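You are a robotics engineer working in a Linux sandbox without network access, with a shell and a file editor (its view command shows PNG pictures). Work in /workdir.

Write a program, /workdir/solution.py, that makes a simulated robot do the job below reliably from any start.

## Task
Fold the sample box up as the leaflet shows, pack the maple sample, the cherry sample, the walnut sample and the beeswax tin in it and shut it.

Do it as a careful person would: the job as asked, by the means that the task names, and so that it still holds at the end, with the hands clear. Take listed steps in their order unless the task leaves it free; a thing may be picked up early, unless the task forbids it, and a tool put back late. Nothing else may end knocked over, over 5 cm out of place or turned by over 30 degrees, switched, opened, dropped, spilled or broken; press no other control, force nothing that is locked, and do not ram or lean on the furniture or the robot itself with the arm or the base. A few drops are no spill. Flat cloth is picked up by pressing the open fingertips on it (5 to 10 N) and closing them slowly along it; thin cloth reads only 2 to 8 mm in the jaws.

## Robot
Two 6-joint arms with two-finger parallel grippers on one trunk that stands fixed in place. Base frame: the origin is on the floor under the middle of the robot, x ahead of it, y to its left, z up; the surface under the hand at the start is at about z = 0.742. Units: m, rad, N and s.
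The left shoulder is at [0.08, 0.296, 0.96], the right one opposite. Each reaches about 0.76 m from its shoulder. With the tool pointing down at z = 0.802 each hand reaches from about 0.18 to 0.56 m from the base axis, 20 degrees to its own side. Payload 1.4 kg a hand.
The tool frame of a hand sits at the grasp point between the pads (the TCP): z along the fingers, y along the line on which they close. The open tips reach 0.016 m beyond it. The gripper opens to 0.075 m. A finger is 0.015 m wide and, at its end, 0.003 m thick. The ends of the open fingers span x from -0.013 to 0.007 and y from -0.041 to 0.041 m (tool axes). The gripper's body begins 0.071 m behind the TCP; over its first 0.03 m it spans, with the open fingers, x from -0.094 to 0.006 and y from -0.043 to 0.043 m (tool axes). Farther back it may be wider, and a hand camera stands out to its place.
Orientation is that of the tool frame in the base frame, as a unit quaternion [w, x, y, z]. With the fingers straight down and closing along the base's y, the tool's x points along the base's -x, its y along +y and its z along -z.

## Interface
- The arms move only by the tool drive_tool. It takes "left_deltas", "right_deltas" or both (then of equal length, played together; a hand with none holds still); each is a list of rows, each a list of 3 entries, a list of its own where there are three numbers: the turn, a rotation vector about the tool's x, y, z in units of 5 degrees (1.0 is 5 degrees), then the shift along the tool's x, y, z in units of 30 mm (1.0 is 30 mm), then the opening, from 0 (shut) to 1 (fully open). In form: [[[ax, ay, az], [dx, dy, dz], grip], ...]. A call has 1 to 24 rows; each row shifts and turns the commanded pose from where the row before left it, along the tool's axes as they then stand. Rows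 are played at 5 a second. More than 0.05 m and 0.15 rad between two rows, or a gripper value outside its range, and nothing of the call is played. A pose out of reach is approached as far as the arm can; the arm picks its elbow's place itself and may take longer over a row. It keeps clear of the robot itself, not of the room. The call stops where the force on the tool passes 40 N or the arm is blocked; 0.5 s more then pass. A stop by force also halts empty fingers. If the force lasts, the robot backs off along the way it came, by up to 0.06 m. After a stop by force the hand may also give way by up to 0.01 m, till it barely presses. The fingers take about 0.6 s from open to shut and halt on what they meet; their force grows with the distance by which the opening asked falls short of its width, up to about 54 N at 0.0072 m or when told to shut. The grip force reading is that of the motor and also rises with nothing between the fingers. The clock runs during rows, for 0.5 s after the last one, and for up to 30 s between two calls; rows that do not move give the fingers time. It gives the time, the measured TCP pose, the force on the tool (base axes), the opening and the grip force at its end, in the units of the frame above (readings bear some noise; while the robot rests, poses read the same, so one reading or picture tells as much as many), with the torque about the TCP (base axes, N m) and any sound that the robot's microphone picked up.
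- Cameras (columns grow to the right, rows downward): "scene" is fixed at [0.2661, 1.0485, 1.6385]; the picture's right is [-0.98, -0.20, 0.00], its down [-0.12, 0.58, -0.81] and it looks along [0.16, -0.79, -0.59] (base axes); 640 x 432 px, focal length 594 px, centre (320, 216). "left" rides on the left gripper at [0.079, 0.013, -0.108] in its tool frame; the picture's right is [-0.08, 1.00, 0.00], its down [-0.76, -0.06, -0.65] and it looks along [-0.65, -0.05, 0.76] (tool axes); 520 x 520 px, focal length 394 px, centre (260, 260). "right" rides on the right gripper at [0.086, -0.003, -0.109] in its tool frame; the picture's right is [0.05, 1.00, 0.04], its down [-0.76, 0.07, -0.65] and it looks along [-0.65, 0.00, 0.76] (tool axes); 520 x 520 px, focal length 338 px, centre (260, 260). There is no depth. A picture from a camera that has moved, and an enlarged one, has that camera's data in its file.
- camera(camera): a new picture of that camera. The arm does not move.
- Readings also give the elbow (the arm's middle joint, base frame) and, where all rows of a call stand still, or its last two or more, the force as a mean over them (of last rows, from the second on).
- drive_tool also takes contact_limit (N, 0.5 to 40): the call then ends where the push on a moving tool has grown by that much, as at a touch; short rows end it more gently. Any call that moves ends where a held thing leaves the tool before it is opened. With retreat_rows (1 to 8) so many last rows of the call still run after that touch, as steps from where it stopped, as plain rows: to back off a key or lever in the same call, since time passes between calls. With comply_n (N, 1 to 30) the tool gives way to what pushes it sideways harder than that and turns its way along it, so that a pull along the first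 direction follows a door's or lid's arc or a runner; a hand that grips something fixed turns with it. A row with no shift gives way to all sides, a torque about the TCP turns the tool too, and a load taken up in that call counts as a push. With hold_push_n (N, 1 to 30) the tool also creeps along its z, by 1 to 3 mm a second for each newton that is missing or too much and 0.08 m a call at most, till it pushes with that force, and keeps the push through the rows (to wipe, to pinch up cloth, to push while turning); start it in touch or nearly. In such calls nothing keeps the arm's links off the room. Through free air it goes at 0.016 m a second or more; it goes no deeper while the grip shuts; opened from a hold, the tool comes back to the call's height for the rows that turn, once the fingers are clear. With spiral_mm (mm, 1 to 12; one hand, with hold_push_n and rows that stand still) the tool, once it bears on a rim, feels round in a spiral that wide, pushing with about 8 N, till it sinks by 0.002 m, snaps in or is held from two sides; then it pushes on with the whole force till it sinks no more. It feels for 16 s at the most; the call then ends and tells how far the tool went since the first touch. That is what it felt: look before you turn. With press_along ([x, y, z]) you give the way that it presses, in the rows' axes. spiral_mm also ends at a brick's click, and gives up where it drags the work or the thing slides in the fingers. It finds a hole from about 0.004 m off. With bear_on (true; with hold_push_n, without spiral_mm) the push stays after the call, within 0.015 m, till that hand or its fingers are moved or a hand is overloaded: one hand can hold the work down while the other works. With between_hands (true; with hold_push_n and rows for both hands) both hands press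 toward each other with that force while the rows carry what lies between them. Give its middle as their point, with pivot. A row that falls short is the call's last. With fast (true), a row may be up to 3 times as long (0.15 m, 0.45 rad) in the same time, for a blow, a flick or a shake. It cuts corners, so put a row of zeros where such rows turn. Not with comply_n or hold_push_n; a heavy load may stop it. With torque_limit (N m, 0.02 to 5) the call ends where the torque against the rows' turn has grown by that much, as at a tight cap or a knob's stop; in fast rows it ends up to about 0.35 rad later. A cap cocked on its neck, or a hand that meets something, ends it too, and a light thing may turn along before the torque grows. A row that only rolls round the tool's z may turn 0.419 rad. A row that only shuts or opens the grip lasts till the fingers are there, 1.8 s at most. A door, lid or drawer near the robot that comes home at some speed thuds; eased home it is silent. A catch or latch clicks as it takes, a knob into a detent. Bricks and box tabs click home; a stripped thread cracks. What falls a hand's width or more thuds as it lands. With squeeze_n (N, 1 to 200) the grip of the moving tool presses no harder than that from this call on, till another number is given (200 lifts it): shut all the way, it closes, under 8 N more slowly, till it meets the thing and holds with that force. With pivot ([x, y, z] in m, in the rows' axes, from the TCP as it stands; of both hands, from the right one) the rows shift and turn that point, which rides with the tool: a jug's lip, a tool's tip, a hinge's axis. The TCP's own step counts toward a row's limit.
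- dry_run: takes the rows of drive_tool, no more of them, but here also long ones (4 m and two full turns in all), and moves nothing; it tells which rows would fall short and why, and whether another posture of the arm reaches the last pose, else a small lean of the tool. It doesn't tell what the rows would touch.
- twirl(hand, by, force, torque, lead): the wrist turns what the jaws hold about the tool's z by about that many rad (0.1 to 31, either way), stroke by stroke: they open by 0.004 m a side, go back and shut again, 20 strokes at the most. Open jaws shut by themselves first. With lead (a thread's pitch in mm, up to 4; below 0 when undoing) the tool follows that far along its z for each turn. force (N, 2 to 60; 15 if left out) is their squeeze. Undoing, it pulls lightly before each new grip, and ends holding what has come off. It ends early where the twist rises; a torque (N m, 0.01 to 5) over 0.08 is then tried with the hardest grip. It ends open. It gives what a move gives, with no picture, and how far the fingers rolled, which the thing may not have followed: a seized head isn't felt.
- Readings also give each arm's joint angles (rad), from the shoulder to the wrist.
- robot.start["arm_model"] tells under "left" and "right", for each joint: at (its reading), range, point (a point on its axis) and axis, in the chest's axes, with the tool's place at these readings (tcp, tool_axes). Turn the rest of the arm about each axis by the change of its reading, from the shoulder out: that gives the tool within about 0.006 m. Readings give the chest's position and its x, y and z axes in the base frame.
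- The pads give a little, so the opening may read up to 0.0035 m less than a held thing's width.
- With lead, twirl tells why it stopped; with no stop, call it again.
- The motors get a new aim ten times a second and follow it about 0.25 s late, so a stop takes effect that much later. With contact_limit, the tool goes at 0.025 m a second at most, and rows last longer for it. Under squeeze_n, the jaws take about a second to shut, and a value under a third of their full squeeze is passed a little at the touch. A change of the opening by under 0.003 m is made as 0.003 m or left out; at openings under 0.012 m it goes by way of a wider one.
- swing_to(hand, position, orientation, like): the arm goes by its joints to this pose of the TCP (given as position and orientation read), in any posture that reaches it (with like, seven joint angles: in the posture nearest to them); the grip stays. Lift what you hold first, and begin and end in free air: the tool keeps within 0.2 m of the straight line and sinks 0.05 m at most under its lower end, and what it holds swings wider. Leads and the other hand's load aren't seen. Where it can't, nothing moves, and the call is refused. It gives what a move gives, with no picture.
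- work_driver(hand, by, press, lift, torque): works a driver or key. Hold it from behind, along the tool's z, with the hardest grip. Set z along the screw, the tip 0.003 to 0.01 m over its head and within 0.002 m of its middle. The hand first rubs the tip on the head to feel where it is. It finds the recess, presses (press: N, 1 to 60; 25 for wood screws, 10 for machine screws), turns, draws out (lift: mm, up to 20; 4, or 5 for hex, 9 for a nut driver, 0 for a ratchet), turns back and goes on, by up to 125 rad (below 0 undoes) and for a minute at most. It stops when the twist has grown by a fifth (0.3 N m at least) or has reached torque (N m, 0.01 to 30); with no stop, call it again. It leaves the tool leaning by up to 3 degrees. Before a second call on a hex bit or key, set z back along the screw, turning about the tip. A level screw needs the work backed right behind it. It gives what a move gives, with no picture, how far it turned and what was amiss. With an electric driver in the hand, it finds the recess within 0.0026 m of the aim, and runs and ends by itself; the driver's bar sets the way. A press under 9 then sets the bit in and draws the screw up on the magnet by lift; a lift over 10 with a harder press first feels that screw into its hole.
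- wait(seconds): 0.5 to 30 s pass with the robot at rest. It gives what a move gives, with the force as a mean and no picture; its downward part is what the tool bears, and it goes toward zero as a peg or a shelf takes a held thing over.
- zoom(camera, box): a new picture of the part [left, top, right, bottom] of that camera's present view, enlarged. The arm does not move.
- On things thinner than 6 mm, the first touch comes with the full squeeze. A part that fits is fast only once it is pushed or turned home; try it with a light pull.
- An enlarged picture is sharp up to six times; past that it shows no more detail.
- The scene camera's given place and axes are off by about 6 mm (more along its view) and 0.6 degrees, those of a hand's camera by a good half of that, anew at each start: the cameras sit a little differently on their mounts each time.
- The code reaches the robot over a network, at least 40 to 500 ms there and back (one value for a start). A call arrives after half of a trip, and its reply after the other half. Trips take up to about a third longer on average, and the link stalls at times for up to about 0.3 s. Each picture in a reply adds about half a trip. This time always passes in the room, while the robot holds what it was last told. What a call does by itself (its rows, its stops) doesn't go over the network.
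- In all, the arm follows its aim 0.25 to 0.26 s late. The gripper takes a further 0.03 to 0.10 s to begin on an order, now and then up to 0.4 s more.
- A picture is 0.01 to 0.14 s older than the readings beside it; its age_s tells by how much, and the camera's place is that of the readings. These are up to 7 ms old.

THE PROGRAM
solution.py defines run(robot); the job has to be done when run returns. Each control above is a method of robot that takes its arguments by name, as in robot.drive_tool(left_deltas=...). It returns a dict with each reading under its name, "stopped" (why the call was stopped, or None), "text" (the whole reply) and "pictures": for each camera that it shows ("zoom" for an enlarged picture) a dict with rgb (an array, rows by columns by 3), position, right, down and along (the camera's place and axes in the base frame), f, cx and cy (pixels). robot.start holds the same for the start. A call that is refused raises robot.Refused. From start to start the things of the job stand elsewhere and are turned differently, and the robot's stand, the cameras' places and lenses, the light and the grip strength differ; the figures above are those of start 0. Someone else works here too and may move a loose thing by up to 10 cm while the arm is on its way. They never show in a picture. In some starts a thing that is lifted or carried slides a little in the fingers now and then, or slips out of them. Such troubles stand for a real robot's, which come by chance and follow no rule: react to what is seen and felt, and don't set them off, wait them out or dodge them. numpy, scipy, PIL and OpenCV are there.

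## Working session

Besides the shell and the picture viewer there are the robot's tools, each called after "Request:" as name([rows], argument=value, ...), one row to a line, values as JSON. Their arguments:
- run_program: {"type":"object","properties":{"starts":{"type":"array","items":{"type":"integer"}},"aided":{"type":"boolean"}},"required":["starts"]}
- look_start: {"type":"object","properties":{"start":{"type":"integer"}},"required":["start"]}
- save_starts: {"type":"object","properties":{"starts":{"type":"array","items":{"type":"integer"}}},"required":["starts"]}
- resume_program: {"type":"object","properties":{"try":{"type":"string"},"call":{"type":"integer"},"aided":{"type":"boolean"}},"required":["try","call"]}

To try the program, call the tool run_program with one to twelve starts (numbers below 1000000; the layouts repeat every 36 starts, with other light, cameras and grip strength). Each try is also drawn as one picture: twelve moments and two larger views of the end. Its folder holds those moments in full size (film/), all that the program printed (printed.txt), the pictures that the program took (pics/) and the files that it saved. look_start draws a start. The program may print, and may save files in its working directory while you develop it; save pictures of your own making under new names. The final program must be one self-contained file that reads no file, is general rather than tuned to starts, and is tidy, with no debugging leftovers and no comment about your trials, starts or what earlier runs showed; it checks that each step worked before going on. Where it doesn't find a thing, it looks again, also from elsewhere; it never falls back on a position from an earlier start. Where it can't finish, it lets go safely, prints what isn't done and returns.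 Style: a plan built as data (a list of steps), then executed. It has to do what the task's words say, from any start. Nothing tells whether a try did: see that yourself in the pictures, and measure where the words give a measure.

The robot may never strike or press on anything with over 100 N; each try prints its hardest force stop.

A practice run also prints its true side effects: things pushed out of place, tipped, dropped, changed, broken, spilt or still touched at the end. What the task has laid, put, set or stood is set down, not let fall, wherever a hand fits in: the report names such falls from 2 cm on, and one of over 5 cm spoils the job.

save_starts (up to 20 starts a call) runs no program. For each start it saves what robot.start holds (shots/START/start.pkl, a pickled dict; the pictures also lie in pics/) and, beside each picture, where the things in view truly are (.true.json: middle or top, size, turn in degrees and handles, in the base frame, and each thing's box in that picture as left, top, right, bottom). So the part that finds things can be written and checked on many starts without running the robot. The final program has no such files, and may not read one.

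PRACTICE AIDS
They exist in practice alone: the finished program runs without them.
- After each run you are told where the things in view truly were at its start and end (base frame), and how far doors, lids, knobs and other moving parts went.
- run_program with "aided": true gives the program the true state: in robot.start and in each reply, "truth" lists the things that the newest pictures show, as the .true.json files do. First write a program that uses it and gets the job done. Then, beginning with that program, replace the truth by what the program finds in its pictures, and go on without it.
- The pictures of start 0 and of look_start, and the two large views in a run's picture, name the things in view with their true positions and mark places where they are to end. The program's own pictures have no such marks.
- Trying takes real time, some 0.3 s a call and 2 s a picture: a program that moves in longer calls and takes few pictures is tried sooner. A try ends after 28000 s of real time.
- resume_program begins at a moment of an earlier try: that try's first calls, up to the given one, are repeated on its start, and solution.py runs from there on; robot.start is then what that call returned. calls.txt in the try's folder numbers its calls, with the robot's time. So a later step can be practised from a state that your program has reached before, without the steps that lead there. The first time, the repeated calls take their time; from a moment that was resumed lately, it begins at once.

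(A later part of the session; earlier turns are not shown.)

```bash
cd /workdir && grep -n "def items_truth" -A12 src/dev.py | cut -c1-220; for r in runs/128_* runs/130_start69 runs/130_start7* runs/131_*; do echo $r $(grep "  items" $r/printed.txt | tail -1 | cut -c1-200); done; ./seg 131_78 19.1 20.0 170 | head -40
```

```text
104:def items_truth(job):
105-    T=job.rig.robot.truth
106-    if 'sample box' not in T: return
107-    b=T['sample box']; B=pose(turn(EZ,b['yaw']),b['centre'])
108-    print('    items',[(n[:3],*(apply(inverse(B),T[n]['centre'])*1000*(job.carton.near,1,1)).round().astype(int).tolist(),round((T[n]['yaw']-b['yaw']+90)%180-90)) for n in job.items if n in T],'want',[job.carton.meas
109-def _tt(self,d):
110-    self.__dict__.update(d)
111-    if 'lean' not in d:
112-        sl=np.stack(np.gradient(self.from_leaflet,CELL),-1); f=sl[(np.abs(self.from_leaflet-0.02)<0.01)&(sl[...,0]<-0.8)]
113-        self.level,self.lean=self.top-0.3,-0.5*f.sum(axis=0)/max(1,len(f))
114-Tabletop.__setstate__=_tt
runs/128_start60 items [('map', 30, -47, 11, -3), ('che', 30, -9, 11, -3), ('wal', 2, 53, 11, 0), ('bee', -53, -16, 11, -88)] want [[30, -35], [30, 11], [0, 53], [-52, -15]]
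runs/128_start61 items [('map', 29, -45, 11, -3), ('che', 28, -3, 11, -3), ('wal', 2, 51, 11, -1), ('bee', -60, -11, 11, 52)] want [[29, -33], [29, 17], [0, 51], [-56, -15]]
runs/128_start63 items [('map', 29, -46, 10, -2), ('che', 31, -8, 10, -2), ('wal', 3, 54, 10, -1), ('bee', -51, -12, 11, -80)] want [[31, -36], [31, 10], [0, 54], [-52, -15]]
runs/128_start68 items [('map', 31, -44, 10, -1), ('che', 29, -2, 10, -1), ('wal', 0, 55, 10, -1), ('bee', -49, -16, 12, 62)] want [[28, -33], [28, 17], [0, 51], [-56, -15]]
runs/130_start69 items [('map', 30, -43, 10, -1), ('che', 27, 0, 10, -1), ('wal', 0, 52, 10, 0), ('bee', -54, -15, 11, 33)] want [[29, -34], [29, 16], [0, 52], [-55, -15]]
runs/130_start70 items [('map', 29, -49, 10, -1), ('che', 28, -6, 10, -1), ('wal', -2, 50, 10, -1), ('bee', -53, -12, 11, -21)] want [[29, -33], [29, 18], [0, 51], [-56, -15]]
runs/130_start71 items [('map', 28, -46, 11, -3), ('che', 27, -3, 11, -3), ('wal', 2, 54, 11, 0), ('bee', -54, -14, 11, -86)] want [[28, -33], [28, 17], [0, 51], [-56, -15]]
runs/131_start62 items [('map', 31, -44, 11, 0), ('che', 30, -6, 11, 0), ('wal', -1, 53, 11, 0), ('bee', -46, -17, 12, 20)] want [[31, -35], [31, 11], [0, 53], [-52, -15]]
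runs/131_start73 items [('map', 30, -43, 10, -2), ('che', 29, -2, 10, -2), ('wal', -1, 51, 10, 0), ('bee', -57, -16, 11, 55)] want [[30, -34], [30, 16], [0, 52], [-54, -15]]
runs/131_start74 items [('map', 32, -45, 10, -2), ('che', 28, -8, 10, -2), ('wal', 0, 52, 10, -1), ('bee', -50, -13, 11, 67)] want [[29, -35], [29, 11], [0, 53], [-53, -15]]
runs/131_start75 items [('map', 31, -41, 11, 0), ('che', 29, -1, 11, 0), ('wal', -5, 52, 11, 0), ('bee', -52, -14, 12, 45)] want [[28, -34], [28, 15], [0, 52], [-55, -15]]
runs/131_start76 items [('map', 28, -41, 11, -2), ('che', 30, -1, 11, -2), ('wal', 0, 51, 11, -1), ('bee', -50, -11, 12, 61)] want [[30, -35], [30, 13], [0, 53], [-54, -15]]
runs/131_start77 items [('map', 32, -41, 11, -1), ('che', 28, -5, 11, -1), ('wal', 1, 54, 11, -1), ('bee', -56, -16, 11, -59)] want [[29, -36], [29, 10], [0, 54], [-52, -15]]
runs/131_start78 items [('map', 30, -43, 10, 0), ('che', 28, -1, 10, 0), ('wal', 0, 53, 10, 0), ('bee', -57, -14, 12, -3)] want [[30, -33], [30, 17], [0, 51], [-55, -15]]
runs/131_start79 items [('map', 34, -44, 11, -2), ('che', 29, -1, 11, -2), ('wal', 1, 49, 11, 0), ('bee', -48, -18, 12, 4)] want [[28, -33], [28, 17], [0, 51], [-56, -15]]
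MOVE 19.1 pack walnut sample call 667
 left cost 15 room 1.00 at (71 -406 4) lean 10 z (-17 -0) q (-23 9 135 27 85 -22) q3>55 
 on card walnut sample 0 0 1.0
 took walnut sample gap 41.5 [-1.1 -0.8 5.6]
 [677] watch iw=97(93.4)[17/28] fbe=96(90.8)[11/26] fit 340/429 moved [-1. -2.] -0.1 err [-3. 1. 2.] tilt 0
 put l aim [-0.5 49.4 9.1] is [-5.9 58.9 24.1] F [ 2.1 -2.7 4.4] push [-0.5 0.5 -4.4] g41.8
Trouble at the step 'pack the walnut sample': the walnut sample doesn't go down to its place.
 TROUBLE at call 682 pack>put bw=10.2 fw=89.5 iw=93.4 lbe=84.9 lfe=89.6 ls=91.4 rbe=87.9 rs=91.5 wt=85.8 tilt 0
 put l aim [ 71.1 -410.8 1.8] is [ 70.5 -408.1 8.3] F [1. 0. 3.8] push [-0.7 -0.3 -6.3] g41.8
 left cost 21 room 1.00 at (126 -4 146) lean 28 z (-47 -0) q (65 19 102 46 113 19) q3>102 
 [701] watch iw=97(93.4)[14/28] fit 578/692 moved [2. 2.] -0.5 err [-1. 3. 2.] tilt 0
MOVE 19.2 haul back call 701
 station miss [-0.1 -2.8] [1.7]
MOVE 19.3 pack walnut sample call 701
 left cost 22 room 1.00 at (75 -406 4) lean 10 z (-17 -0) q (-23 9 135 27 85 -23) q3>54 
 on card walnut sample 0 0 1.0
 took walnut sample gap 41.5 [-0.9 -1. 5.4]
 [711] watch iw=97(93.4)[19/28] fbe=89(84.9)[14/20] fit 349/415 moved [-2. -3.] 0.1 err [-3. -0. 2.] tilt 0
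 put l aim [ 0.1 47.1 6.1] is [ 1.7 51.3 8.3] F [ 4.2 -3.6 0.6] push [-0.4 0.1 -0.7] g41.5
 sights walnut sample q 1.00 [-0.5 50.9] [0.5 0.3 0.4]
 items [('map', 30, -43, 10, 0), ('che', 28, -1, 10, 0), ('wal', 0, 53, 10, 0), ('bee', 48, 425, 9, -61)] want [[30, -33], [30, 17], [0, 51], [-55, -15]]
 DONE (27 s) bw=10.2 fw=89.5 iw=93.4 lbe=84.9 lfe=89.6 ls=91.4 rbe=88.1 rfe=89.6 rs=91.5 wt=85.8 tilt 0
STEP 20 pack the beeswax tin
MOVE 20.0 haul back call 718
```

```bash
cd /workdir; ./seg 131_77 1.0 2.0 170 | head -24; ./seg 131_79 19.1 20.0 170 | head -30
```

```text
MOVE 1.0 clear_bench call 58
 left cost 35 room 1.00 at (43 -260 4) lean 0 z (0 0) q (22 20 120 44 87 30) q3>114 
 seen cherry sample [ 1.2 -0.8] 0.24 92.0
 took cherry sample gap 36.7 [-0.4 -0.1 2.8]
 put l aim [ -15.5 -420.9 1.5] is [ -15.3 -420.2 0.8] F [-2.3 0.6 1.4] push [-0. 0. 0.5] g36.7
 staged cherry sample [332. 344.]
 left cost 42 room 1.00 at (-72 -284 4) lean 0 z (0 0) q (11 32 101 50 88 -101) q3>101 
 seen walnut sample [-0.8 -0.7] 0.13 91.0
 [79] stopped in row 3 (left hand): the held thing left the tool; the commanded pose is now the measured one
 took walnut sample gap 0.0 [-1.5 -1.7 6.9]
 left cost 42 room 1.00 at (-71 -283 4) lean 0 z (0 0) q (11 32 101 50 88 -100) q3>101 
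 seen walnut sample [ 2.1 -4.8] 0.16 91.0
 took walnut sample gap 36.3 [-0.5 -1.2 4.8]
 put l aim [ -38.1 -488.4 1.8] is [ -38.1 -487.5 3. ] F [ 0.9 -0.3 1.7] push [-0. -0.1 -1. ] g36.3
 staged walnut sample [332. 416.]
 left cost 57 room 1.00 at (-197 -301 4) lean 10 z (-14 10) q (-1 47 76 51 85 -20) q3>59 
 seen maple sample [ 0.2 -1.6] 0.25 92.0
 took maple sample gap 36.5 [0.4 0.5 3.6]
 put l aim [-140.5 -379.3 0.6] is [-140.5 -379.3 2.7] F [-6.2 -0.1 1.2] push [-0.1 0.2 -1. ] g36.5
 staged maple sample [464. 344.]
 DONE (92 s) tilt 0
STEP 2 bring the blank within reach
MOVE 2.0 slide first call 107
MOVE 19.1 pack walnut sample call 642
 left cost 10 room 1.00 at (84 -611 2) lean 20 z (-34 -1) q (-56 30 109 29 75 -54) q3>70 
 seen walnut sample [-1.4 -4.1] 0.39 103.0
 took walnut sample gap 41.2 [ 0.4 -1.4 7. ]
 [651] stopped in row 5 (left hand): the held thing left the tool; the commanded pose is now the measured one
Trouble at the step 'pack the walnut sample': an arm was stopped on its way.
 TROUBLE at call 652 pack>take>travel>swing>play bw=12.5 fw=89.5 iw=98.6 lfe=89.6 llw=91.4 lid=3.6 lf=45.7 rbe=90.9 rlw=91.7 wt=80.5 tilt 0
 left cost 21 room 1.00 at (70 -66 151) lean 28 z (2 47) q (30 18 103 45 65 -16) q3>103 
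 [666] watch fit 406/534 moved [-4. -0.] 0.1 err [-9. 0. 1.] tilt 0
MOVE 19.2 haul back call 666
 station miss [ 0.2 -5.1] [1.5]
MOVE 19.3 pack walnut sample call 666
 left cost 12 room 1.00 at (-48 -494 5) lean 20 z (-34 -1) q (-29 30 108 23 82 -26) q3>71 
 seen walnut sample [-56.4 57.7] 0.50 102.0
 left cost 16 room 1.00 at (10 -550 5) lean 20 z (-34 -2) q (-41 28 111 25 79 -38) q3>71 
 seen walnut sample [0.3 1.6] 0.39 103.0
 took walnut sample gap 41.4 [-0.8 -1.6 4.2]
 [678] watch fit 256/283 moved [5. 1.] -0.1 err [-4. 1. 1.] tilt 0
 put l aim [ 0.2 50.7 9.2] is [ 1.6 49.6 6.4] F [ 1.6 -1.3 0.5] push [ 0.2 -0.1 0.8] g41.4
 sights walnut sample q 0.79 [ 1.2 49.4] [-1.1 2. -0.6]
 items [('map', 34, -44, 11, -2), ('che', 28, -1, 11, -2), ('wal', 1, 49, 11, 0), ('bee', 4, 422, 9, -24)] want [[28, -33], [28, 17], [0, 51], [-56, -15]]
 DONE (33 s) bw=12.5 fw=89.5 iw=98.6 lbe=91 lfe=89.6 ls=91.5 lid=3.6 rbe=90.9 rfe=89.6 wt=80.5 tilt 0
STEP 20 pack the beeswax tin
MOVE 20.0 haul back call 685
```

```bash
cd /workdir && du -sh runs; for r in runs/0* runs/10* runs/11* runs/12[0-4]*; do rm -rf $r/log.pkl $r/pics $r/film; done; du -sh runs; df -h . | tail -1; ./mk full
```

```text
36G	runs
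31G	runs
/dev/vda        252G   33G   49G  40% /
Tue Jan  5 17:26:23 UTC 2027
```

Request:
run_program(starts=[80,81,82,83,84,85,86,87,88,89,90,91], aided=true)

```text
start 80: the program ran to its end; ended at 1215 s after 532 calls; force stops 1, the hardest at 40 N; side effects: sample box is still touched; picture: runs/132_start80/film.png
truly, at the start (base frame, m): sample box middle [0.418, -0.047, 0.739], turned 19.0 degrees; maple sample middle [0.675, 0.319, 0.747], turned -23.0 degrees; sample box inside top [0.417, -0.045, 0.741], turned 19.0 degrees; cherry sample middle [0.384, 0.386, 0.747], turned -160.0 degrees; walnut sample middle [0.517, 0.43, 0.747], turned -91.0 degrees; beeswax tin middle [0.421, -0.41, 0.748], turned -24.0 degrees; sample box left lid wing middle [0.244, 0.119, 0.739], turned to 0.0 degrees (shut 90.0, open 0.0); sample box lid flap middle [0.32, 0.244, 0.739], turned to 0.0 degrees (shut 90.0, open 0.0); sample box lid middle [0.351, 0.152, 0.739], turned to -0.0 degrees (shut 90.0, open 0.0); sample box back wall middle [0.383, 0.055, 0.739], turned to -0.0 degrees (shut 90.0, open 0.0); sample box left back ear middle [0.268, 0.016, 0.739], turned to 0.0 degrees (shut 90.0, open 0.0); sample box right lid wing middle [0.456, 0.19, 0.739], turned to 0.0 degrees (shut 90.0, open 0.0); sample box left front ear middle [0.336, -0.187, 0.739], turned to -0.0 degrees (shut 90.0, open 0.0); sample box right back ear middle [0.499, 0.094, 0.739], turned to 0.0 degrees (shut 90.0, open 0.0); sample box inner wall middle [0.47, -0.203, 0.739], turned to -0.0 degrees (shut 90.0, open 0.0); sample box left side middle [0.302, -0.086, 0.739], turned to 0.0 degrees (shut 90.0, open 0.0)
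truly, at the end (base frame, m): sample box middle [0.402, -0.065, 0.739], turned 3.0 degrees; maple sample middle [0.358, 0.507, 0.747], turned 1.0 degrees; sample box inside top [0.402, -0.063, 0.741], turned 3.0 degrees; cherry sample middle [0.354, 0.435, 0.747], turned -180.0 degrees; walnut sample middle [0.517, 0.43, 0.747], turned -91.0 degrees; beeswax tin middle [0.421, -0.41, 0.748], turned -24.0 degrees; sample box back wall middle [0.397, 0.042, 0.74], turned to 0.0 degrees (shut 90.0, open 0.0); sample box inner wall middle [0.406, -0.153, 0.789], turned to 65.7 degrees (shut 90.0, open 0.0); sample box wall top middle [0.408, -0.178, 0.782], turned to 55.4 degrees (shut 90.0, open 0.0); sample box left back ear middle [0.293, 0.036, 0.765], turned to -15.6 degrees (shut 90.0, open 0.0); sample box left side middle [0.306, -0.069, 0.765], turned to 89.7 degrees (shut 90.0, open 0.0); sample box front wall middle [0.407, -0.163, 0.759], turned to 49.6 degrees (shut 90.0, open 0.0); sample box left front ear middle [0.339, -0.147, 0.765], turned to 88.4 degrees (shut 90.0, open 0.0); sample box right front ear middle [0.473, -0.141, 0.765], turned to 88.1 degrees (shut 90.0, open 0.0); sample box right side middle [0.498, -0.06, 0.765], turned to 90.9 degrees (shut 90.0, open 0.0); sample box right back ear middle [0.512, 0.04, 0.765], turned to -40.6 degrees (shut 90.0, open 0.0)
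truly, parts that move: sample box left lid wing turns from 90 (shut) to 0 (open) degrees: 0 at the start, 0 to 0.1 on the way, 0.1 at the end; sample box lid flap turns from 90 (shut) to 0 (open) degrees: 0 at the start, 0 to 0.1 on the way, 0.1 at the end; sample box lid turns from 90 (shut) to 0 (open) degrees: -0 at the start, -0.3 to 6.1 on the way, -0.1 at the end; sample box back wall turns from 90 (shut) to 0 (open) degrees: -0 at the start, -1.7 to 14.3 on the way, 0 at the end; sample box left back ear turns from 90 (shut) to 0 (open) degrees: 0 at the start, -45 to 0 on the way, -15.6 at the end; sample box right lid wing turns from 90 (shut) to 0 (open) degrees: 0 at the start, 0 to 6.4 on the way, 1.3 at the end; sample box left front ear turns from 90 (shut) to 0 (open) degrees: -0 at the start, -38.5 to 167.7 on the way, 88.4 at the end; sample box right back ear turns from 90 (shut) to 0 (open) degrees: 0 at the start, -76.1 to 1.2 on the way, -40.6 at the end
V['troubles']>=DEV['most']: raise Abort
                                     ^^^^^^^^^^^
sol.Abort

start 81: the program ran to its end; ended at 1702 s after 867 calls; force stops 1, the hardest at 40 N; side effects: none; picture: runs/132_start81/film.png
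truly, at the start (base frame, m): sample box middle [0.469, 0.008, 0.748], turned 172.0 degrees; maple sample middle [0.337, 0.336, 0.756], turned -100.0 degrees; sample box inside top [0.469, 0.006, 0.749], turned 172.0 degrees; cherry sample middle [0.575, 0.427, 0.756], turned 56.0 degrees; walnut sample middle [0.643, 0.282, 0.756], turned 99.0 degrees; beeswax tin middle [0.491, -0.358, 0.756], turned -74.0 degrees; sample box lid flap middle [0.426, -0.296, 0.748], turned to 0.0 degrees (shut 90.0, open 0.0); sample box right lid wing middle [0.329, -0.187, 0.748], turned to 0.0 degrees (shut 90.0, open 0.0); sample box lid middle [0.44, -0.199, 0.748], turned to 0.0 degrees (shut 90.0, open 0.0); sample box left lid wing middle [0.55, -0.218, 0.748], turned to 0.0 degrees (shut 90.0, open 0.0); sample box right back ear middle [0.333, -0.081, 0.748], turned to 0.0 degrees (shut 90.0, open 0.0); sample box back wall middle [0.454, -0.098, 0.748], turned to -0.0 degrees (shut 90.0, open 0.0); maple panel middle [0.35, 0.874, 0.819], turned -98.0 degrees
truly, at the end (base frame, m): sample box middle [0.398, 0.003, 0.748], turned -178.0 degrees; maple sample middle [0.369, 0.049, 0.759], turned -1.0 degrees; sample box wall top middle [0.396, 0.081, 0.799], turned to 83.4 degrees (shut 90.0, open 0.0); sample box lid flap middle [0.396, 0.073, 0.79], turned to 90.0 degrees (shut 90.0, open 0.0); sample box right front ear middle [0.329, 0.079, 0.773], turned to 89.6 degrees (shut 90.0, open 0.0); sample box inner wall middle [0.396, 0.078, 0.774], turned to 96.1 degrees (shut 90.0, open 0.0); sample box front wall middle [0.396, 0.085, 0.773], turned to 89.5 degrees (shut 90.0, open 0.0); sample box lid middle [0.398, -0.005, 0.805], turned to 88.2 degrees (shut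 90.0, open 0.0); sample box right lid wing middle [0.307, -0.003, 0.786], turned to 91.7 degrees (shut 90.0, open 0.0); sample box right side middle [0.302, 0.0, 0.773], turned to 90.7 degrees (shut 90.0, open 0.0); sample box left lid wing middle [0.489, 0.003, 0.786], turned to 94.8 degrees (shut 90.0, open 0.0); sample box right back ear middle [0.333, -0.078, 0.773], turned to 89.5 degrees (shut 90.0, open 0.0); sample box left side middle [0.494, 0.006, 0.773], turned to 91.4 degrees (shut 90.0, open 0.0); sample box back wall middle [0.401, -0.08, 0.773], turned to 87.2 degrees (shut 90.0, open 0.0)
truly, parts that move: sample box lid flap turns from 90 (shut) to 0 (open) degrees: 0 at the start, 0 to 96.8 on the way, 90 at the end; sample box right lid wing turns from 90 (shut) to 0 (open) degrees: 0 at the start, -0.1 to 172 on the way, 91.7 at the end; sample box lid turns from 90 (shut) to 0 (open) degrees: 0 at the start, -6.2 to 88.4 on the way, 88.2 at the end; sample box left lid wing turns from 90 (shut) to 0 (open) degrees: 0 at the start, 0 to 172 on the way, 94.8 at the end; sample box right back ear turns from 90 (shut) to 0 (open) degrees: 0 at the start, -75.4 to 167.5 on the way, 89.5 at the end; sample box back wall turns from 90 (shut) to 0 (open) degrees: -0 at the start, -13.3 to 90.5 on the way, 87.2 at the end; sample box right front ear turns from 90 (shut) to 0 (open) degrees: -0 at the start, -75.5 to 167.8 on the way, 89.6 at the end; sample box inner wall turns from 90 (shut) to 0 (open) degrees: -0 at the start, -0 to 109.9 on the way, 96.1 at the end
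V['troubles']>=DEV['most']: raise Abort
                                     ^^^^^^^^^^^
sol.Abort

start 82: the program ran to its end; ended at 1399 s after 718 calls; force stops 1, the hardest at 40 N; side effects: none; picture: runs/132_start82/film.png
truly, at the start (base frame, m): sample box middle [0.428, -0.24, 0.737], turned -13.0 degrees; maple sample middle [0.432, 0.352, 0.745], turned 124.0 degrees; sample box inside top [0.429, -0.238, 0.738], turned -13.0 degrees; cherry sample middle [0.62, 0.118, 0.745], turned -46.0 degrees; walnut sample middle [0.314, 0.134, 0.745], turned 146.0 degrees; beeswax tin middle [0.551, -0.453, 0.745], turned -85.0 degrees; sample box left side middle [0.309, -0.213, 0.737], turned to 0.0 degrees (shut 90.0, open 0.0); sample box left front ear middle [0.286, -0.318, 0.737], turned to -0.0 degrees (shut 90.0, open 0.0); sample box front wall middle [0.405, -0.345, 0.737], turned to -0.0 degrees (shut 90.0, open 0.0); sample box left back ear middle [0.333, -0.109, 0.737], turned to 0.0 degrees (shut 90.0, open 0.0); sample box back wall middle [0.452, -0.135, 0.737], turned to -0.0 degrees (shut 90.0, open 0.0); sample box wall top middle [0.398, -0.373, 0.737], turned to -0.0 degrees (shut 90.0, open 0.0); sample box inner wall middle [0.392, -0.4, 0.737], turned to -0.0 degrees (shut 90.0, open 0.0); sample box right side middle [0.548, -0.267, 0.737], turned to 0.0 degrees (shut 90.0, open 0.0); sample box right front ear middle [0.523, -0.372, 0.737], turned to -0.0 degrees (shut 90.0, open 0.0); sample box right back ear middle [0.571, -0.163, 0.737], turned to 0.0 degrees (shut 90.0, open 0.0)
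truly, at the end (base frame, m): sample box middle [0.398, -0.009, 0.737], turned 3.0 degrees; maple sample middle [0.366, -0.058, 0.748], turned -175.0 degrees; sample box inside top [0.397, -0.007, 0.738], turned 3.0 degrees; cherry sample middle [0.363, -0.019, 0.748], turned 5.0 degrees; walnut sample middle [0.392, 0.043, 0.748], turned -177.0 degrees; beeswax tin middle [0.445, -0.023, 0.748], turned -21.0 degrees; sample box left front ear middle [0.335, -0.091, 0.762], turned to 89.6 degrees (shut 90.0, open 0.0); sample box left back ear middle [0.325, 0.066, 0.762], turned to 89.5 degrees (shut 90.0, open 0.0); sample box wall top middle [0.402, -0.087, 0.788], turned to 85.4 degrees (shut 90.0, open 0.0); sample box front wall middle [0.402, -0.09, 0.763], turned to 89.5 degrees (shut 90.0, open 0.0); sample box back wall middle [0.393, 0.074, 0.763], turned to 87.7 degrees (shut 90.0, open 0.0); sample box inner wall middle [0.402, -0.083, 0.763], turned to 93.8 degrees (shut 90.0, open 0.0); sample box lid flap middle [0.402, -0.079, 0.76], turned to 85.0 degrees (shut 90.0, open 0.0); sample box left side middle [0.301, -0.014, 0.763], turned to 90.2 degrees (shut 90.0, open 0.0); sample box left lid wing middle [0.305, -0.009, 0.765], turned to 90.0 degrees (shut 90.0, open 0.0); sample box right back ear middle [0.46, 0.073, 0.762], turned to 89.5 degrees (shut 90.0, open 0.0)
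truly, parts that move: sample box left side turns from 90 (shut) to 0 (open) degrees: 0 at the start, 0 to 151.6 on the way, 90.2 at the end; sample box left front ear turns from 90 (shut) to 0 (open) degrees: -0 at the start, -40.2 to 169.3 on the way, 89.6 at the end; sample box front wall turns from 90 (shut) to 0 (open) degrees: -0 at the start, -0.6 to 90.6 on the way, 89.5 at the end; sample box left back ear turns from 90 (shut) to 0 (open) degrees: 0 at the start, -47.3 to 167.9 on the way, 89.5 at the end; sample box back wall turns from 90 (shut) to 0 (open) degrees: -0 at the start, -9.5 to 90.5 on the way, 87.7 at the end; sample box wall top turns from 90 (shut) to 0 (open) degrees: -0 at the start, -0 to 98.3 on the way, 85.4 at the end; sample box inner wall turns from 90 (shut) to 0 (open) degrees: -0 at the start, -0 to 110.4 on the way, 93.8 at the end; sample box right side turns from 90 (shut) to 0 (open) degrees: 0 at the start, 0 to 160.5 on the way, 91.5 at the end
93.8 lbe=89.5 lfe=89.6 llw=90 ls=90.2 lf=85 rbe=89.5 wt=85.4 box [0.398, -0.009, 0.737] 3.0 tilt 0

start 83: the program ran to its end; ended at 1689 s after 751 calls; force stops 0; side effects: none; picture: runs/132_start83/film.png
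truly, at the start (base frame, m): sample box middle [0.358, 0.007, 0.744], turned 160.0 degrees; maple sample middle [0.379, 0.332, 0.751], turned 29.0 degrees; sample box inside top [0.358, 0.005, 0.745], turned 160.0 degrees; cherry sample middle [0.528, 0.405, 0.751], turned 75.0 degrees; walnut sample middle [0.606, 0.215, 0.751], turned 156.0 degrees; beeswax tin middle [0.282, -0.451, 0.752], turned -85.0 degrees; sample box back wall middle [0.321, -0.094, 0.744], turned to -0.0 degrees (shut 90.0, open 0.0); sample box lid middle [0.286, -0.189, 0.744], turned to -0.0 degrees (shut 90.0, open 0.0); sample box left back ear middle [0.436, -0.136, 0.744], turned to 0.0 degrees (shut 90.0, open 0.0); sample box right back ear middle [0.207, -0.051, 0.744], turned to 0.0 degrees (shut 90.0, open 0.0); sample box left lid wing middle [0.389, -0.231, 0.744], turned to 0.0 degrees (shut 90.0, open 0.0); sample box right lid wing middle [0.18, -0.154, 0.744], turned to 0.0 degrees (shut 90.0, open 0.0); sample box left side middle [0.473, -0.036, 0.744], turned to 0.0 degrees (shut 90.0, open 0.0); sample box right side middle [0.244, 0.049, 0.744], turned to 0.0 degrees (shut 90.0, open 0.0); sample box lid flap middle [0.252, -0.281, 0.744], turned to 0.0 degrees (shut 90.0, open 0.0); sample box front wall middle [0.396, 0.107, 0.744], turned to -0.0 degrees (shut 90.0, open 0.0)
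truly, at the end (base frame, m): sample box middle [0.398, 0.003, 0.744], turned 179.0 degrees; sample box wall top middle [0.4, 0.081, 0.795], turned to 85.3 degrees (shut 90.0, open 0.0); sample box back wall middle [0.396, -0.08, 0.769], turned to 87.7 degrees (shut 90.0, open 0.0); sample box front wall middle [0.4, 0.085, 0.769], turned to 89.5 degrees (shut 90.0, open 0.0); sample box inner wall middle [0.4, 0.078, 0.77], turned to 93.9 degrees (shut 90.0, open 0.0); sample box lid flap middle [0.4, 0.073, 0.767], turned to 84.9 degrees (shut 90.0, open 0.0); sample box right lid wing middle [0.306, 0.0, 0.771], turned to 88.6 degrees (shut 90.0, open 0.0); sample box right side middle [0.302, 0.005, 0.769], turned to 90.4 degrees (shut 90.0, open 0.0); sample box lid middle [0.398, -0.004, 0.791], turned to 94.8 degrees (shut 90.0, open 0.0)
truly, parts that move: sample box back wall turns from 90 (shut) to 0 (open) degrees: -0 at the start, -9.3 to 90.5 on the way, 87.7 at the end; sample box lid turns from 90 (shut) to 0 (open) degrees: -0 at the start, -2.7 to 94.8 on the way, 94.8 at the end; sample box left back ear turns from 90 (shut) to 0 (open) degrees: 0 at the start, -31.3 to 168.6 on the way, 89.5 at the end; sample box right back ear turns from 90 (shut) to 0 (open) degrees: 0 at the start, -46.9 to 166 on the way, 89.5 at the end; sample box left lid wing turns from 90 (shut) to 0 (open) degrees: 0 at the start, 0 to 172 on the way, 91.4 at the end; sample box right lid wing turns from 90 (shut) to 0 (open) degrees: 0 at the start, 0 to 172 on the way, 88.6 at the end; sample box left side turns from 90 (shut) to 0 (open) degrees: 0 at the start, 0 to 147.6 on the way, 91.2 at the end; sample box right side turns from 90 (shut) to 0 (open) degrees: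 0 at the start, 0 to 151.4 on the way, 90.4 at the end
lbe=89.5 lf=84.9 rbe=89.5 rfe=89.6 rlw=88.6 rs=90.4 wt=85.3 box [0.398, 0.003, 0.744] 179.0 tilt 0

start 84: the program ran to its end; ended at 1542 s after 753 calls; force stops 0; side effects: none; picture: runs/132_start84/film.png
truly, at the start (base frame, m): sample box middle [0.47, 0.077, 0.736], turned -169.0 degrees; maple sample middle [0.347, 0.424, 0.743], turned 20.0 degrees; sample box inside top [0.47, 0.075, 0.737], turned -169.0 degrees; cherry sample middle [0.718, 0.369, 0.743], turned -112.0 degrees; walnut sample middle [0.46, 0.465, 0.743], turned 63.0 degrees; beeswax tin middle [0.41, -0.308, 0.743], turned -160.0 degrees; sample box right back ear middle [0.37, -0.051, 0.736], turned to 0.0 degrees (shut 90.0, open 0.0); sample box right side middle [0.35, 0.054, 0.736], turned to 0.0 degrees (shut 90.0, open 0.0); sample box right lid wing middle [0.4, -0.153, 0.736], turned to 0.0 degrees (shut 90.0, open 0.0); sample box inner wall middle [0.439, 0.238, 0.736], turned to -0.0 degrees (shut 90.0, open 0.0); sample box right front ear middle [0.33, 0.159, 0.736], turned to -0.0 degrees (shut 90.0, open 0.0); sample box wall top middle [0.444, 0.21, 0.736], turned to -0.0 degrees (shut 90.0, open 0.0); sample box back wall middle [0.49, -0.029, 0.736], turned to -0.0 degrees (shut 90.0, open 0.0); sample box front wall middle [0.45, 0.182, 0.736], turned to -0.0 degrees (shut 90.0, open 0.0); sample box lid middle [0.509, -0.129, 0.736], turned to 0.0 degrees (shut 90.0, open 0.0); sample box left front ear middle [0.57, 0.205, 0.736], turned to -0.0 degrees (shut 90.0, open 0.0)
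truly, at the end (base frame, m): sample box middle [0.391, 0.004, 0.736], turned -179.0 degrees; sample box right front ear middle [0.322, 0.081, 0.761], turned to 89.6 degrees (shut 90.0, open 0.0); sample box wall top middle [0.389, 0.083, 0.787], turned to 84.9 degrees (shut 90.0, open 0.0); sample box front wall middle [0.389, 0.086, 0.761], turned to 89.5 degrees (shut 90.0, open 0.0); sample box back wall middle [0.393, -0.078, 0.761], turned to 87.6 degrees (shut 90.0, open 0.0); sample box inner wall middle [0.389, 0.079, 0.762], turned to 94.3 degrees (shut 90.0, open 0.0); sample box lid flap middle [0.389, 0.075, 0.764], turned to 86.6 degrees (shut 90.0, open 0.0); sample box right lid wing middle [0.3, -0.002, 0.766], turned to 91.3 degrees (shut 90.0, open 0.0); sample box right side middle [0.295, 0.002, 0.761], turned to 89.9 degrees (shut 90.0, open 0.0); sample box lid middle [0.391, -0.003, 0.786], turned to 93.1 degrees (shut 90.0, open 0.0)
truly, parts that move: sample box right back ear turns from 90 (shut) to 0 (open) degrees: 0 at the start, -46.3 to 166.4 on the way, 89.5 at the end; sample box right side turns from 90 (shut) to 0 (open) degrees: 0 at the start, 0 to 151.2 on the way, 89.9 at the end; sample box right lid wing turns from 90 (shut) to 0 (open) degrees: 0 at the start, -0.1 to 172 on the way, 91.3 at the end; sample box inner wall turns from 90 (shut) to 0 (open) degrees: -0 at the start, -0 to 109.9 on the way, 94.3 at the end; sample box right front ear turns from 90 (shut) to 0 (open) degrees: -0 at the start, -37.9 to 168.3 on the way, 89.6 at the end; sample box wall top turns from 90 (shut) to 0 (open) degrees: -0 at the start, -0 to 98.4 on the way, 84.9 at the end; sample box back wall turns from 90 (shut) to 0 (open) degrees: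 -0 at the start, -12.8 to 90.5 on the way, 87.6 at the end; sample box front wall turns from 90 (shut) to 0 (open) degrees: -0 at the start, -0.1 to 90.6 on the way, 89.5 at the end
fe=89.6 lf=86.6 rbe=89.5 rfe=89.6 rlw=91.3 rs=89.9 wt=84.9 box [0.391, 0.004, 0.736] -179.0 tilt 0

start 85: the program ran to its end; ended at 1583 s after 828 calls; force stops 0; side effects: none; picture: runs/132_start85/film.png
truly, at the start (base frame, m): sample box middle [0.386, 0.07, 0.74], turned -169.0 degrees; maple sample middle [0.331, 0.426, 0.748], turned 90.0 degrees; sample box inside top [0.386, 0.068, 0.742], turned -169.0 degrees; cherry sample middle [0.544, 0.328, 0.748], turned 69.0 degrees; walnut sample middle [0.403, 0.304, 0.748], turned -4.0 degrees; beeswax tin middle [0.62, -0.409, 0.748], turned 121.0 degrees; sample box right back ear middle [0.287, -0.058, 0.74], turned to 0.0 degrees (shut 90.0, open 0.0); sample box right side middle [0.266, 0.046, 0.74], turned to 0.0 degrees (shut 90.0, open 0.0); sample box back wall middle [0.407, -0.035, 0.74], turned to -0.0 degrees (shut 90.0, open 0.0); sample box right lid wing middle [0.318, -0.16, 0.74], turned to 0.0 degrees (shut 90.0, open 0.0); sample box right front ear middle [0.245, 0.152, 0.74], turned to -0.0 degrees (shut 90.0, open 0.0); sample box lid middle [0.427, -0.135, 0.74], turned to 0.0 degrees (shut 90.0, open 0.0); sample box front wall middle [0.365, 0.175, 0.74], turned to -0.0 degrees (shut 90.0, open 0.0); sample box wall top middle [0.36, 0.204, 0.74], turned to -0.0 degrees (shut 90.0, open 0.0); sample box left back ear middle [0.527, -0.011, 0.74], turned to 0.0 degrees (shut 90.0, open 0.0); sample box left side middle [0.506, 0.094, 0.74], turned to 0.0 degrees (shut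 90.0, open 0.0)
truly, at the end (base frame, m): sample box middle [0.386, -0.005, 0.74], turned -180.0 degrees; maple sample middle [0.361, 0.041, 0.751], turned -4.0 degrees; sample box wall top middle [0.386, 0.073, 0.792], turned to 85.9 degrees (shut 90.0, open 0.0); sample box lid middle [0.386, -0.013, 0.797], turned to 88.7 degrees (shut 90.0, open 0.0); sample box right lid wing middle [0.295, -0.008, 0.777], turned to 92.8 degrees (shut 90.0, open 0.0); sample box lid flap middle [0.386, 0.065, 0.781], turned to 89.8 degrees (shut 90.0, open 0.0); sample box right front ear middle [0.319, 0.073, 0.765], turned to 89.6 degrees (shut 90.0, open 0.0); sample box right side middle [0.29, -0.005, 0.766], turned to 90.7 degrees (shut 90.0, open 0.0); sample box inner wall middle [0.386, 0.07, 0.767], turned to 93.6 degrees (shut 90.0, open 0.0); sample box front wall middle [0.386, 0.077, 0.766], turned to 89.5 degrees (shut 90.0, open 0.0); sample box back wall middle [0.386, -0.088, 0.766], turned to 87.2 degrees (shut 90.0, open 0.0); sample box left lid wing middle [0.477, -0.008, 0.777], turned to 94.0 degrees (shut 90.0, open 0.0); sample box left side middle [0.482, -0.005, 0.766], turned to 91.4 degrees (shut 90.0, open 0.0); box leaflet middle [0.74, 0.107, 0.871], turned -80.0 degrees
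truly, parts that move: sample box right back ear turns from 90 (shut) to 0 (open) degrees: 0 at the start, -46.5 to 168.3 on the way, 89.5 at the end; sample box right side turns from 90 (shut) to 0 (open) degrees: 0 at the start, 0 to 151.3 on the way, 90.7 at the end; sample box back wall turns from 90 (shut) to 0 (open) degrees: -0 at the start, -10.7 to 90.5 on the way, 87.2 at the end; sample box right lid wing turns from 90 (shut) to 0 (open) degrees: 0 at the start, -0.1 to 172 on the way, 92.8 at the end; sample box right front ear turns from 90 (shut) to 0 (open) degrees: -0 at the start, -39 to 168.4 on the way, 89.6 at the end; sample box lid turns from 90 (shut) to 0 (open) degrees: 0 at the start, -4 to 88.8 on the way, 88.7 at the end; sample box front wall turns from 90 (shut) to 0 (open) degrees: -0 at the start, -0.1 to 90.6 on the way, 89.5 at the end; sample box wall top turns from 90 (shut) to 0 (open) degrees: -0 at the start, -0.1 to 98.5 on the way, 85.9 at the end
V['troubles']>=DEV['most']: raise Abort
                                     ^^^^^^^^^^^
sol.Abort

start 86: the program ran to its end; ended at 1318 s after 714 calls; force stops 2, the hardest at 41 N; side effects: none; picture: runs/132_start86/film.png
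truly, at the start (base frame, m): sample box middle [0.443, 0.086, 0.743], turned -164.0 degrees; maple sample middle [0.542, 0.391, 0.751], turned 59.0 degrees; sample box inside top [0.443, 0.084, 0.745], turned -164.0 degrees; cherry sample middle [0.366, 0.423, 0.751], turned -144.0 degrees; walnut sample middle [0.352, 0.339, 0.751], turned 4.0 degrees; beeswax tin middle [0.428, -0.436, 0.751], turned -60.0 degrees; sample box right back ear middle [0.354, -0.05, 0.743], turned to 0.0 degrees (shut 90.0, open 0.0); sample box right side middle [0.325, 0.053, 0.743], turned to 0.0 degrees (shut 90.0, open 0.0); sample box right lid wing middle [0.392, -0.149, 0.743], turned to 0.0 degrees (shut 90.0, open 0.0); sample box back wall middle [0.472, -0.018, 0.743], turned to -0.0 degrees (shut 90.0, open 0.0); sample box right front ear middle [0.296, 0.157, 0.743], turned to -0.0 degrees (shut 90.0, open 0.0); sample box lid middle [0.499, -0.116, 0.743], turned to 0.0 degrees (shut 90.0, open 0.0); sample box front wall middle [0.414, 0.189, 0.743], turned to -0.0 degrees (shut 90.0, open 0.0); sample box wall top middle [0.406, 0.217, 0.743], turned to -0.0 degrees (shut 90.0, open 0.0); sample box lid flap middle [0.525, -0.21, 0.743], turned to 0.0 degrees (shut 90.0, open 0.0); sample box inner wall middle [0.399, 0.244, 0.743], turned to -0.0 degrees (shut 90.0, open 0.0)
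truly, at the end (base frame, m): sample box middle [0.398, -0.004, 0.743], turned 178.0 degrees; sample box right back ear middle [0.327, -0.079, 0.769], turned to 89.5 degrees (shut 90.0, open 0.0); sample box wall top middle [0.401, 0.075, 0.795], turned to 78.8 degrees (shut 90.0, open 0.0); sample box back wall middle [0.394, -0.086, 0.769], turned to 87.7 degrees (shut 90.0, open 0.0); sample box front wall middle [0.402, 0.078, 0.769], turned to 89.6 degrees (shut 90.0, open 0.0); sample box inner wall middle [0.401, 0.071, 0.771], turned to 100.5 degrees (shut 90.0, open 0.0); sample box lid flap middle [0.401, 0.066, 0.767], turned to 84.7 degrees (shut 90.0, open 0.0); sample box right lid wing middle [0.307, -0.005, 0.771], turned to 91.9 degrees (shut 90.0, open 0.0); sample box right side middle [0.302, 0.0, 0.769], turned to 89.8 degrees (shut 90.0, open 0.0); sample box lid middle [0.398, -0.011, 0.791], turned to 94.8 degrees (shut 90.0, open 0.0)
truly, parts that move: sample box right back ear turns from 90 (shut) to 0 (open) degrees: 0 at the start, -47 to 167.8 on the way, 89.5 at the end; sample box right side turns from 90 (shut) to 0 (open) degrees: 0 at the start, 0 to 151.5 on the way, 89.8 at the end; sample box right lid wing turns from 90 (shut) to 0 (open) degrees: 0 at the start, 0 to 172 on the way, 91.9 at the end; sample box back wall turns from 90 (shut) to 0 (open) degrees: -0 at the start, -12.1 to 90.5 on the way, 87.7 at the end; sample box right front ear turns from 90 (shut) to 0 (open) degrees: -0 at the start, -39.4 to 169.5 on the way, 89.6 at the end; sample box lid turns from 90 (shut) to 0 (open) degrees: 0 at the start, -5.2 to 94.8 on the way, 94.8 at the end; sample box front wall turns from 90 (shut) to 0 (open) degrees: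 -0 at the start, -0 to 90.6 on the way, 89.6 at the end; sample box wall top turns from 90 (shut) to 0 (open) degrees: -0 at the start, -0 to 98.4 on the way, 78.8 at the end
be=89.5 lf=84.7 rbe=89.5 rfe=89.6 rlw=91.9 rs=89.8 wt=78.8 box [0.398, -0.004, 0.743] 178.0 tilt 0

start 87: the program ran to its end; ended at 1516 s after 751 calls; force stops 1, the hardest at 46 N; side effects: none; picture: runs/132_start87/film.png
truly, at the start (base frame, m): sample box middle [0.42, 0.068, 0.733], turned 148.0 degrees; maple sample middle [0.449, 0.434, 0.74], turned 117.0 degrees; sample box inside top [0.419, 0.066, 0.734], turned 148.0 degrees; cherry sample middle [0.53, 0.339, 0.74], turned 9.0 degrees; walnut sample middle [0.325, 0.309, 0.74], turned 75.0 degrees; beeswax tin middle [0.6, -0.237, 0.741], turned 158.0 degrees; sample box right lid wing middle [0.212, -0.053, 0.733], turned to 0.0 degrees (shut 90.0, open 0.0); sample box right back ear middle [0.26, 0.042, 0.733], turned to 0.0 degrees (shut 90.0, open 0.0); sample box lid middle [0.308, -0.109, 0.733], turned to -0.0 degrees (shut 90.0, open 0.0); sample box back wall middle [0.362, -0.023, 0.733], turned to -0.0 degrees (shut 90.0, open 0.0); sample box lid flap middle [0.256, -0.192, 0.733], turned to 0.0 degrees (shut 90.0, open 0.0); sample box right side middle [0.316, 0.133, 0.733], turned to 0.0 degrees (shut 90.0, open 0.0); sample box left lid wing middle [0.401, -0.172, 0.733], turned to 0.0 degrees (shut 90.0, open 0.0); sample box left back ear middle [0.466, -0.088, 0.733], turned to 0.0 degrees (shut 90.0, open 0.0); sample box left side middle [0.523, 0.002, 0.733], turned to 0.0 degrees (shut 90.0, open 0.0); sample box right front ear middle [0.374, 0.224, 0.733], turned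 to -0.0 degrees (shut 90.0, open 0.0)
truly, at the end (base frame, m): sample box middle [0.406, 0.003, 0.733], turned 180.0 degrees; sample box right front ear middle [0.339, 0.082, 0.758], turned to 89.6 degrees (shut 90.0, open 0.0); sample box right back ear middle [0.337, -0.075, 0.758], turned to 89.5 degrees (shut 90.0, open 0.0); sample box wall top middle [0.406, 0.081, 0.784], turned to 84.3 degrees (shut 90.0, open 0.0); sample box front wall middle [0.406, 0.084, 0.758], turned to 89.5 degrees (shut 90.0, open 0.0); sample box inner wall middle [0.406, 0.077, 0.759], turned to 94.9 degrees (shut 90.0, open 0.0); sample box lid flap middle [0.406, 0.073, 0.756], turned to 85.0 degrees (shut 90.0, open 0.0); sample box back wall middle [0.405, -0.08, 0.758], turned to 87.7 degrees (shut 90.0, open 0.0); sample box right side middle [0.309, 0.003, 0.758], turned to 89.7 degrees (shut 90.0, open 0.0); sample box right lid wing middle [0.314, -0.001, 0.761], turned to 90.2 degrees (shut 90.0, open 0.0)
truly, parts that move: sample box right lid wing turns from 90 (shut) to 0 (open) degrees: 0 at the start, -0.1 to 172 on the way, 90.2 at the end; sample box right back ear turns from 90 (shut) to 0 (open) degrees: 0 at the start, -56.5 to 167.3 on the way, 89.5 at the end; sample box lid turns from 90 (shut) to 0 (open) degrees: -0 at the start, -1.9 to 94.8 on the way, 94.8 at the end; sample box back wall turns from 90 (shut) to 0 (open) degrees: -0 at the start, -7.9 to 90.5 on the way, 87.7 at the end; sample box lid flap turns from 90 (shut) to 0 (open) degrees: 0 at the start, 0 to 97.6 on the way, 85 at the end; sample box right side turns from 90 (shut) to 0 (open) degrees: 0 at the start, 0 to 154.6 on the way, 89.7 at the end; sample box left lid wing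 turns from 90 (shut) to 0 (open) degrees: 0 at the start, 0 to 172 on the way, 92 at the end; sample box left back ear turns from 90 (shut) to 0 (open) degrees: 0 at the start, -32.5 to 167.4 on the way, 89.5 at the end
9 lfe=89.6 lf=85 rbe=89.5 rfe=89.6 rlw=90.2 rs=89.7 wt=84.3 box [0.406, 0.003, 0.733] 180.0 tilt 0

start 88: the program ran to its end; ended at 1696 s after 713 calls; force stops 1, the hardest at 40 N; side effects: none; picture: runs/132_start88/film.png
truly, at the start (base frame, m): sample box middle [0.481, 0.138, 0.735], turned -178.0 degrees; maple sample middle [0.426, 0.392, 0.742], turned 46.0 degrees; sample box inside top [0.481, 0.136, 0.736], turned -178.0 degrees; cherry sample middle [0.644, 0.463, 0.742], turned -8.0 degrees; walnut sample middle [0.652, 0.346, 0.742], turned 13.0 degrees; beeswax tin middle [0.624, -0.23, 0.743], turned 156.0 degrees; sample box right lid wing middle [0.378, -0.079, 0.735], turned to 0.0 degrees (shut 90.0, open 0.0); sample box right back ear middle [0.363, 0.027, 0.735], turned to 0.0 degrees (shut 90.0, open 0.0); sample box right side middle [0.359, 0.133, 0.735], turned to 0.0 degrees (shut 90.0, open 0.0); sample box right front ear middle [0.355, 0.241, 0.735], turned to -0.0 degrees (shut 90.0, open 0.0); sample box lid middle [0.489, -0.071, 0.735], turned to 0.0 degrees (shut 90.0, open 0.0); sample box back wall middle [0.485, 0.031, 0.735], turned to -0.0 degrees (shut 90.0, open 0.0); sample box lid flap middle [0.493, -0.168, 0.735], turned to 0.0 degrees (shut 90.0, open 0.0); sample box wall top middle [0.476, 0.274, 0.735], turned to -0.0 degrees (shut 90.0, open 0.0); sample box front wall middle [0.477, 0.245, 0.735], turned to -0.0 degrees (shut 90.0, open 0.0); sample box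 inner wall middle [0.475, 0.302, 0.735], turned to -0.0 degrees (shut 90.0, open 0.0)
truly, at the end (base frame, m): sample box middle [0.395, 0.001, 0.735], turned -177.0 degrees; sample box right back ear middle [0.331, -0.08, 0.76], turned to 89.5 degrees (shut 90.0, open 0.0); sample box right front ear middle [0.325, 0.076, 0.76], turned to 89.6 degrees (shut 90.0, open 0.0); sample box wall top middle [0.392, 0.079, 0.786], turned to 85.0 degrees (shut 90.0, open 0.0); sample box back wall middle [0.399, -0.082, 0.761], turned to 87.5 degrees (shut 90.0, open 0.0); sample box front wall middle [0.391, 0.083, 0.761], turned to 89.5 degrees (shut 90.0, open 0.0); sample box inner wall middle [0.392, 0.076, 0.762], turned to 94.2 degrees (shut 90.0, open 0.0); sample box lid flap middle [0.392, 0.071, 0.764], turned to 86.8 degrees (shut 90.0, open 0.0); sample box right lid wing middle [0.303, -0.007, 0.766], turned to 90.5 degrees (shut 90.0, open 0.0); sample box right side middle [0.299, -0.003, 0.761], turned to 90.3 degrees (shut 90.0, open 0.0); sample box lid middle [0.395, -0.006, 0.785], turned to 92.8 degrees (shut 90.0, open 0.0)
truly, parts that move: sample box right lid wing turns from 90 (shut) to 0 (open) degrees: 0 at the start, 0 to 172 on the way, 90.5 at the end; sample box right back ear turns from 90 (shut) to 0 (open) degrees: 0 at the start, -31.5 to 168.1 on the way, 89.5 at the end; sample box right side turns from 90 (shut) to 0 (open) degrees: 0 at the start, 0 to 147.9 on the way, 90.3 at the end; sample box right front ear turns from 90 (shut) to 0 (open) degrees: -0 at the start, -30 to 168.3 on the way, 89.6 at the end; sample box lid turns from 90 (shut) to 0 (open) degrees: 0 at the start, -3.3 to 92.8 on the way, 92.8 at the end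; sample box back wall turns from 90 (shut) to 0 (open) degrees: -0 at the start, -10 to 90.6 on the way, 87.5 at the end; sample box lid flap turns from 90 (shut) to 0 (open) degrees: 0 at the start, 0 to 90 on the way, 86.8 at the end; sample box wall top turns from 90 (shut) to 0 (open) degrees: -0 at the start, -0 to 97.7 on the way, 85 at the end
 lfe=89.6 lf=86.8 rbe=89.5 rfe=89.6 rlw=90.5 rs=90.3 wt=85 box [0.395, 0.001, 0.735] -177.0 tilt 0

start 89: the program ran to its end; ended at 1423 s after 734 calls; force stops 0; side effects: none; picture: runs/132_start89/film.png
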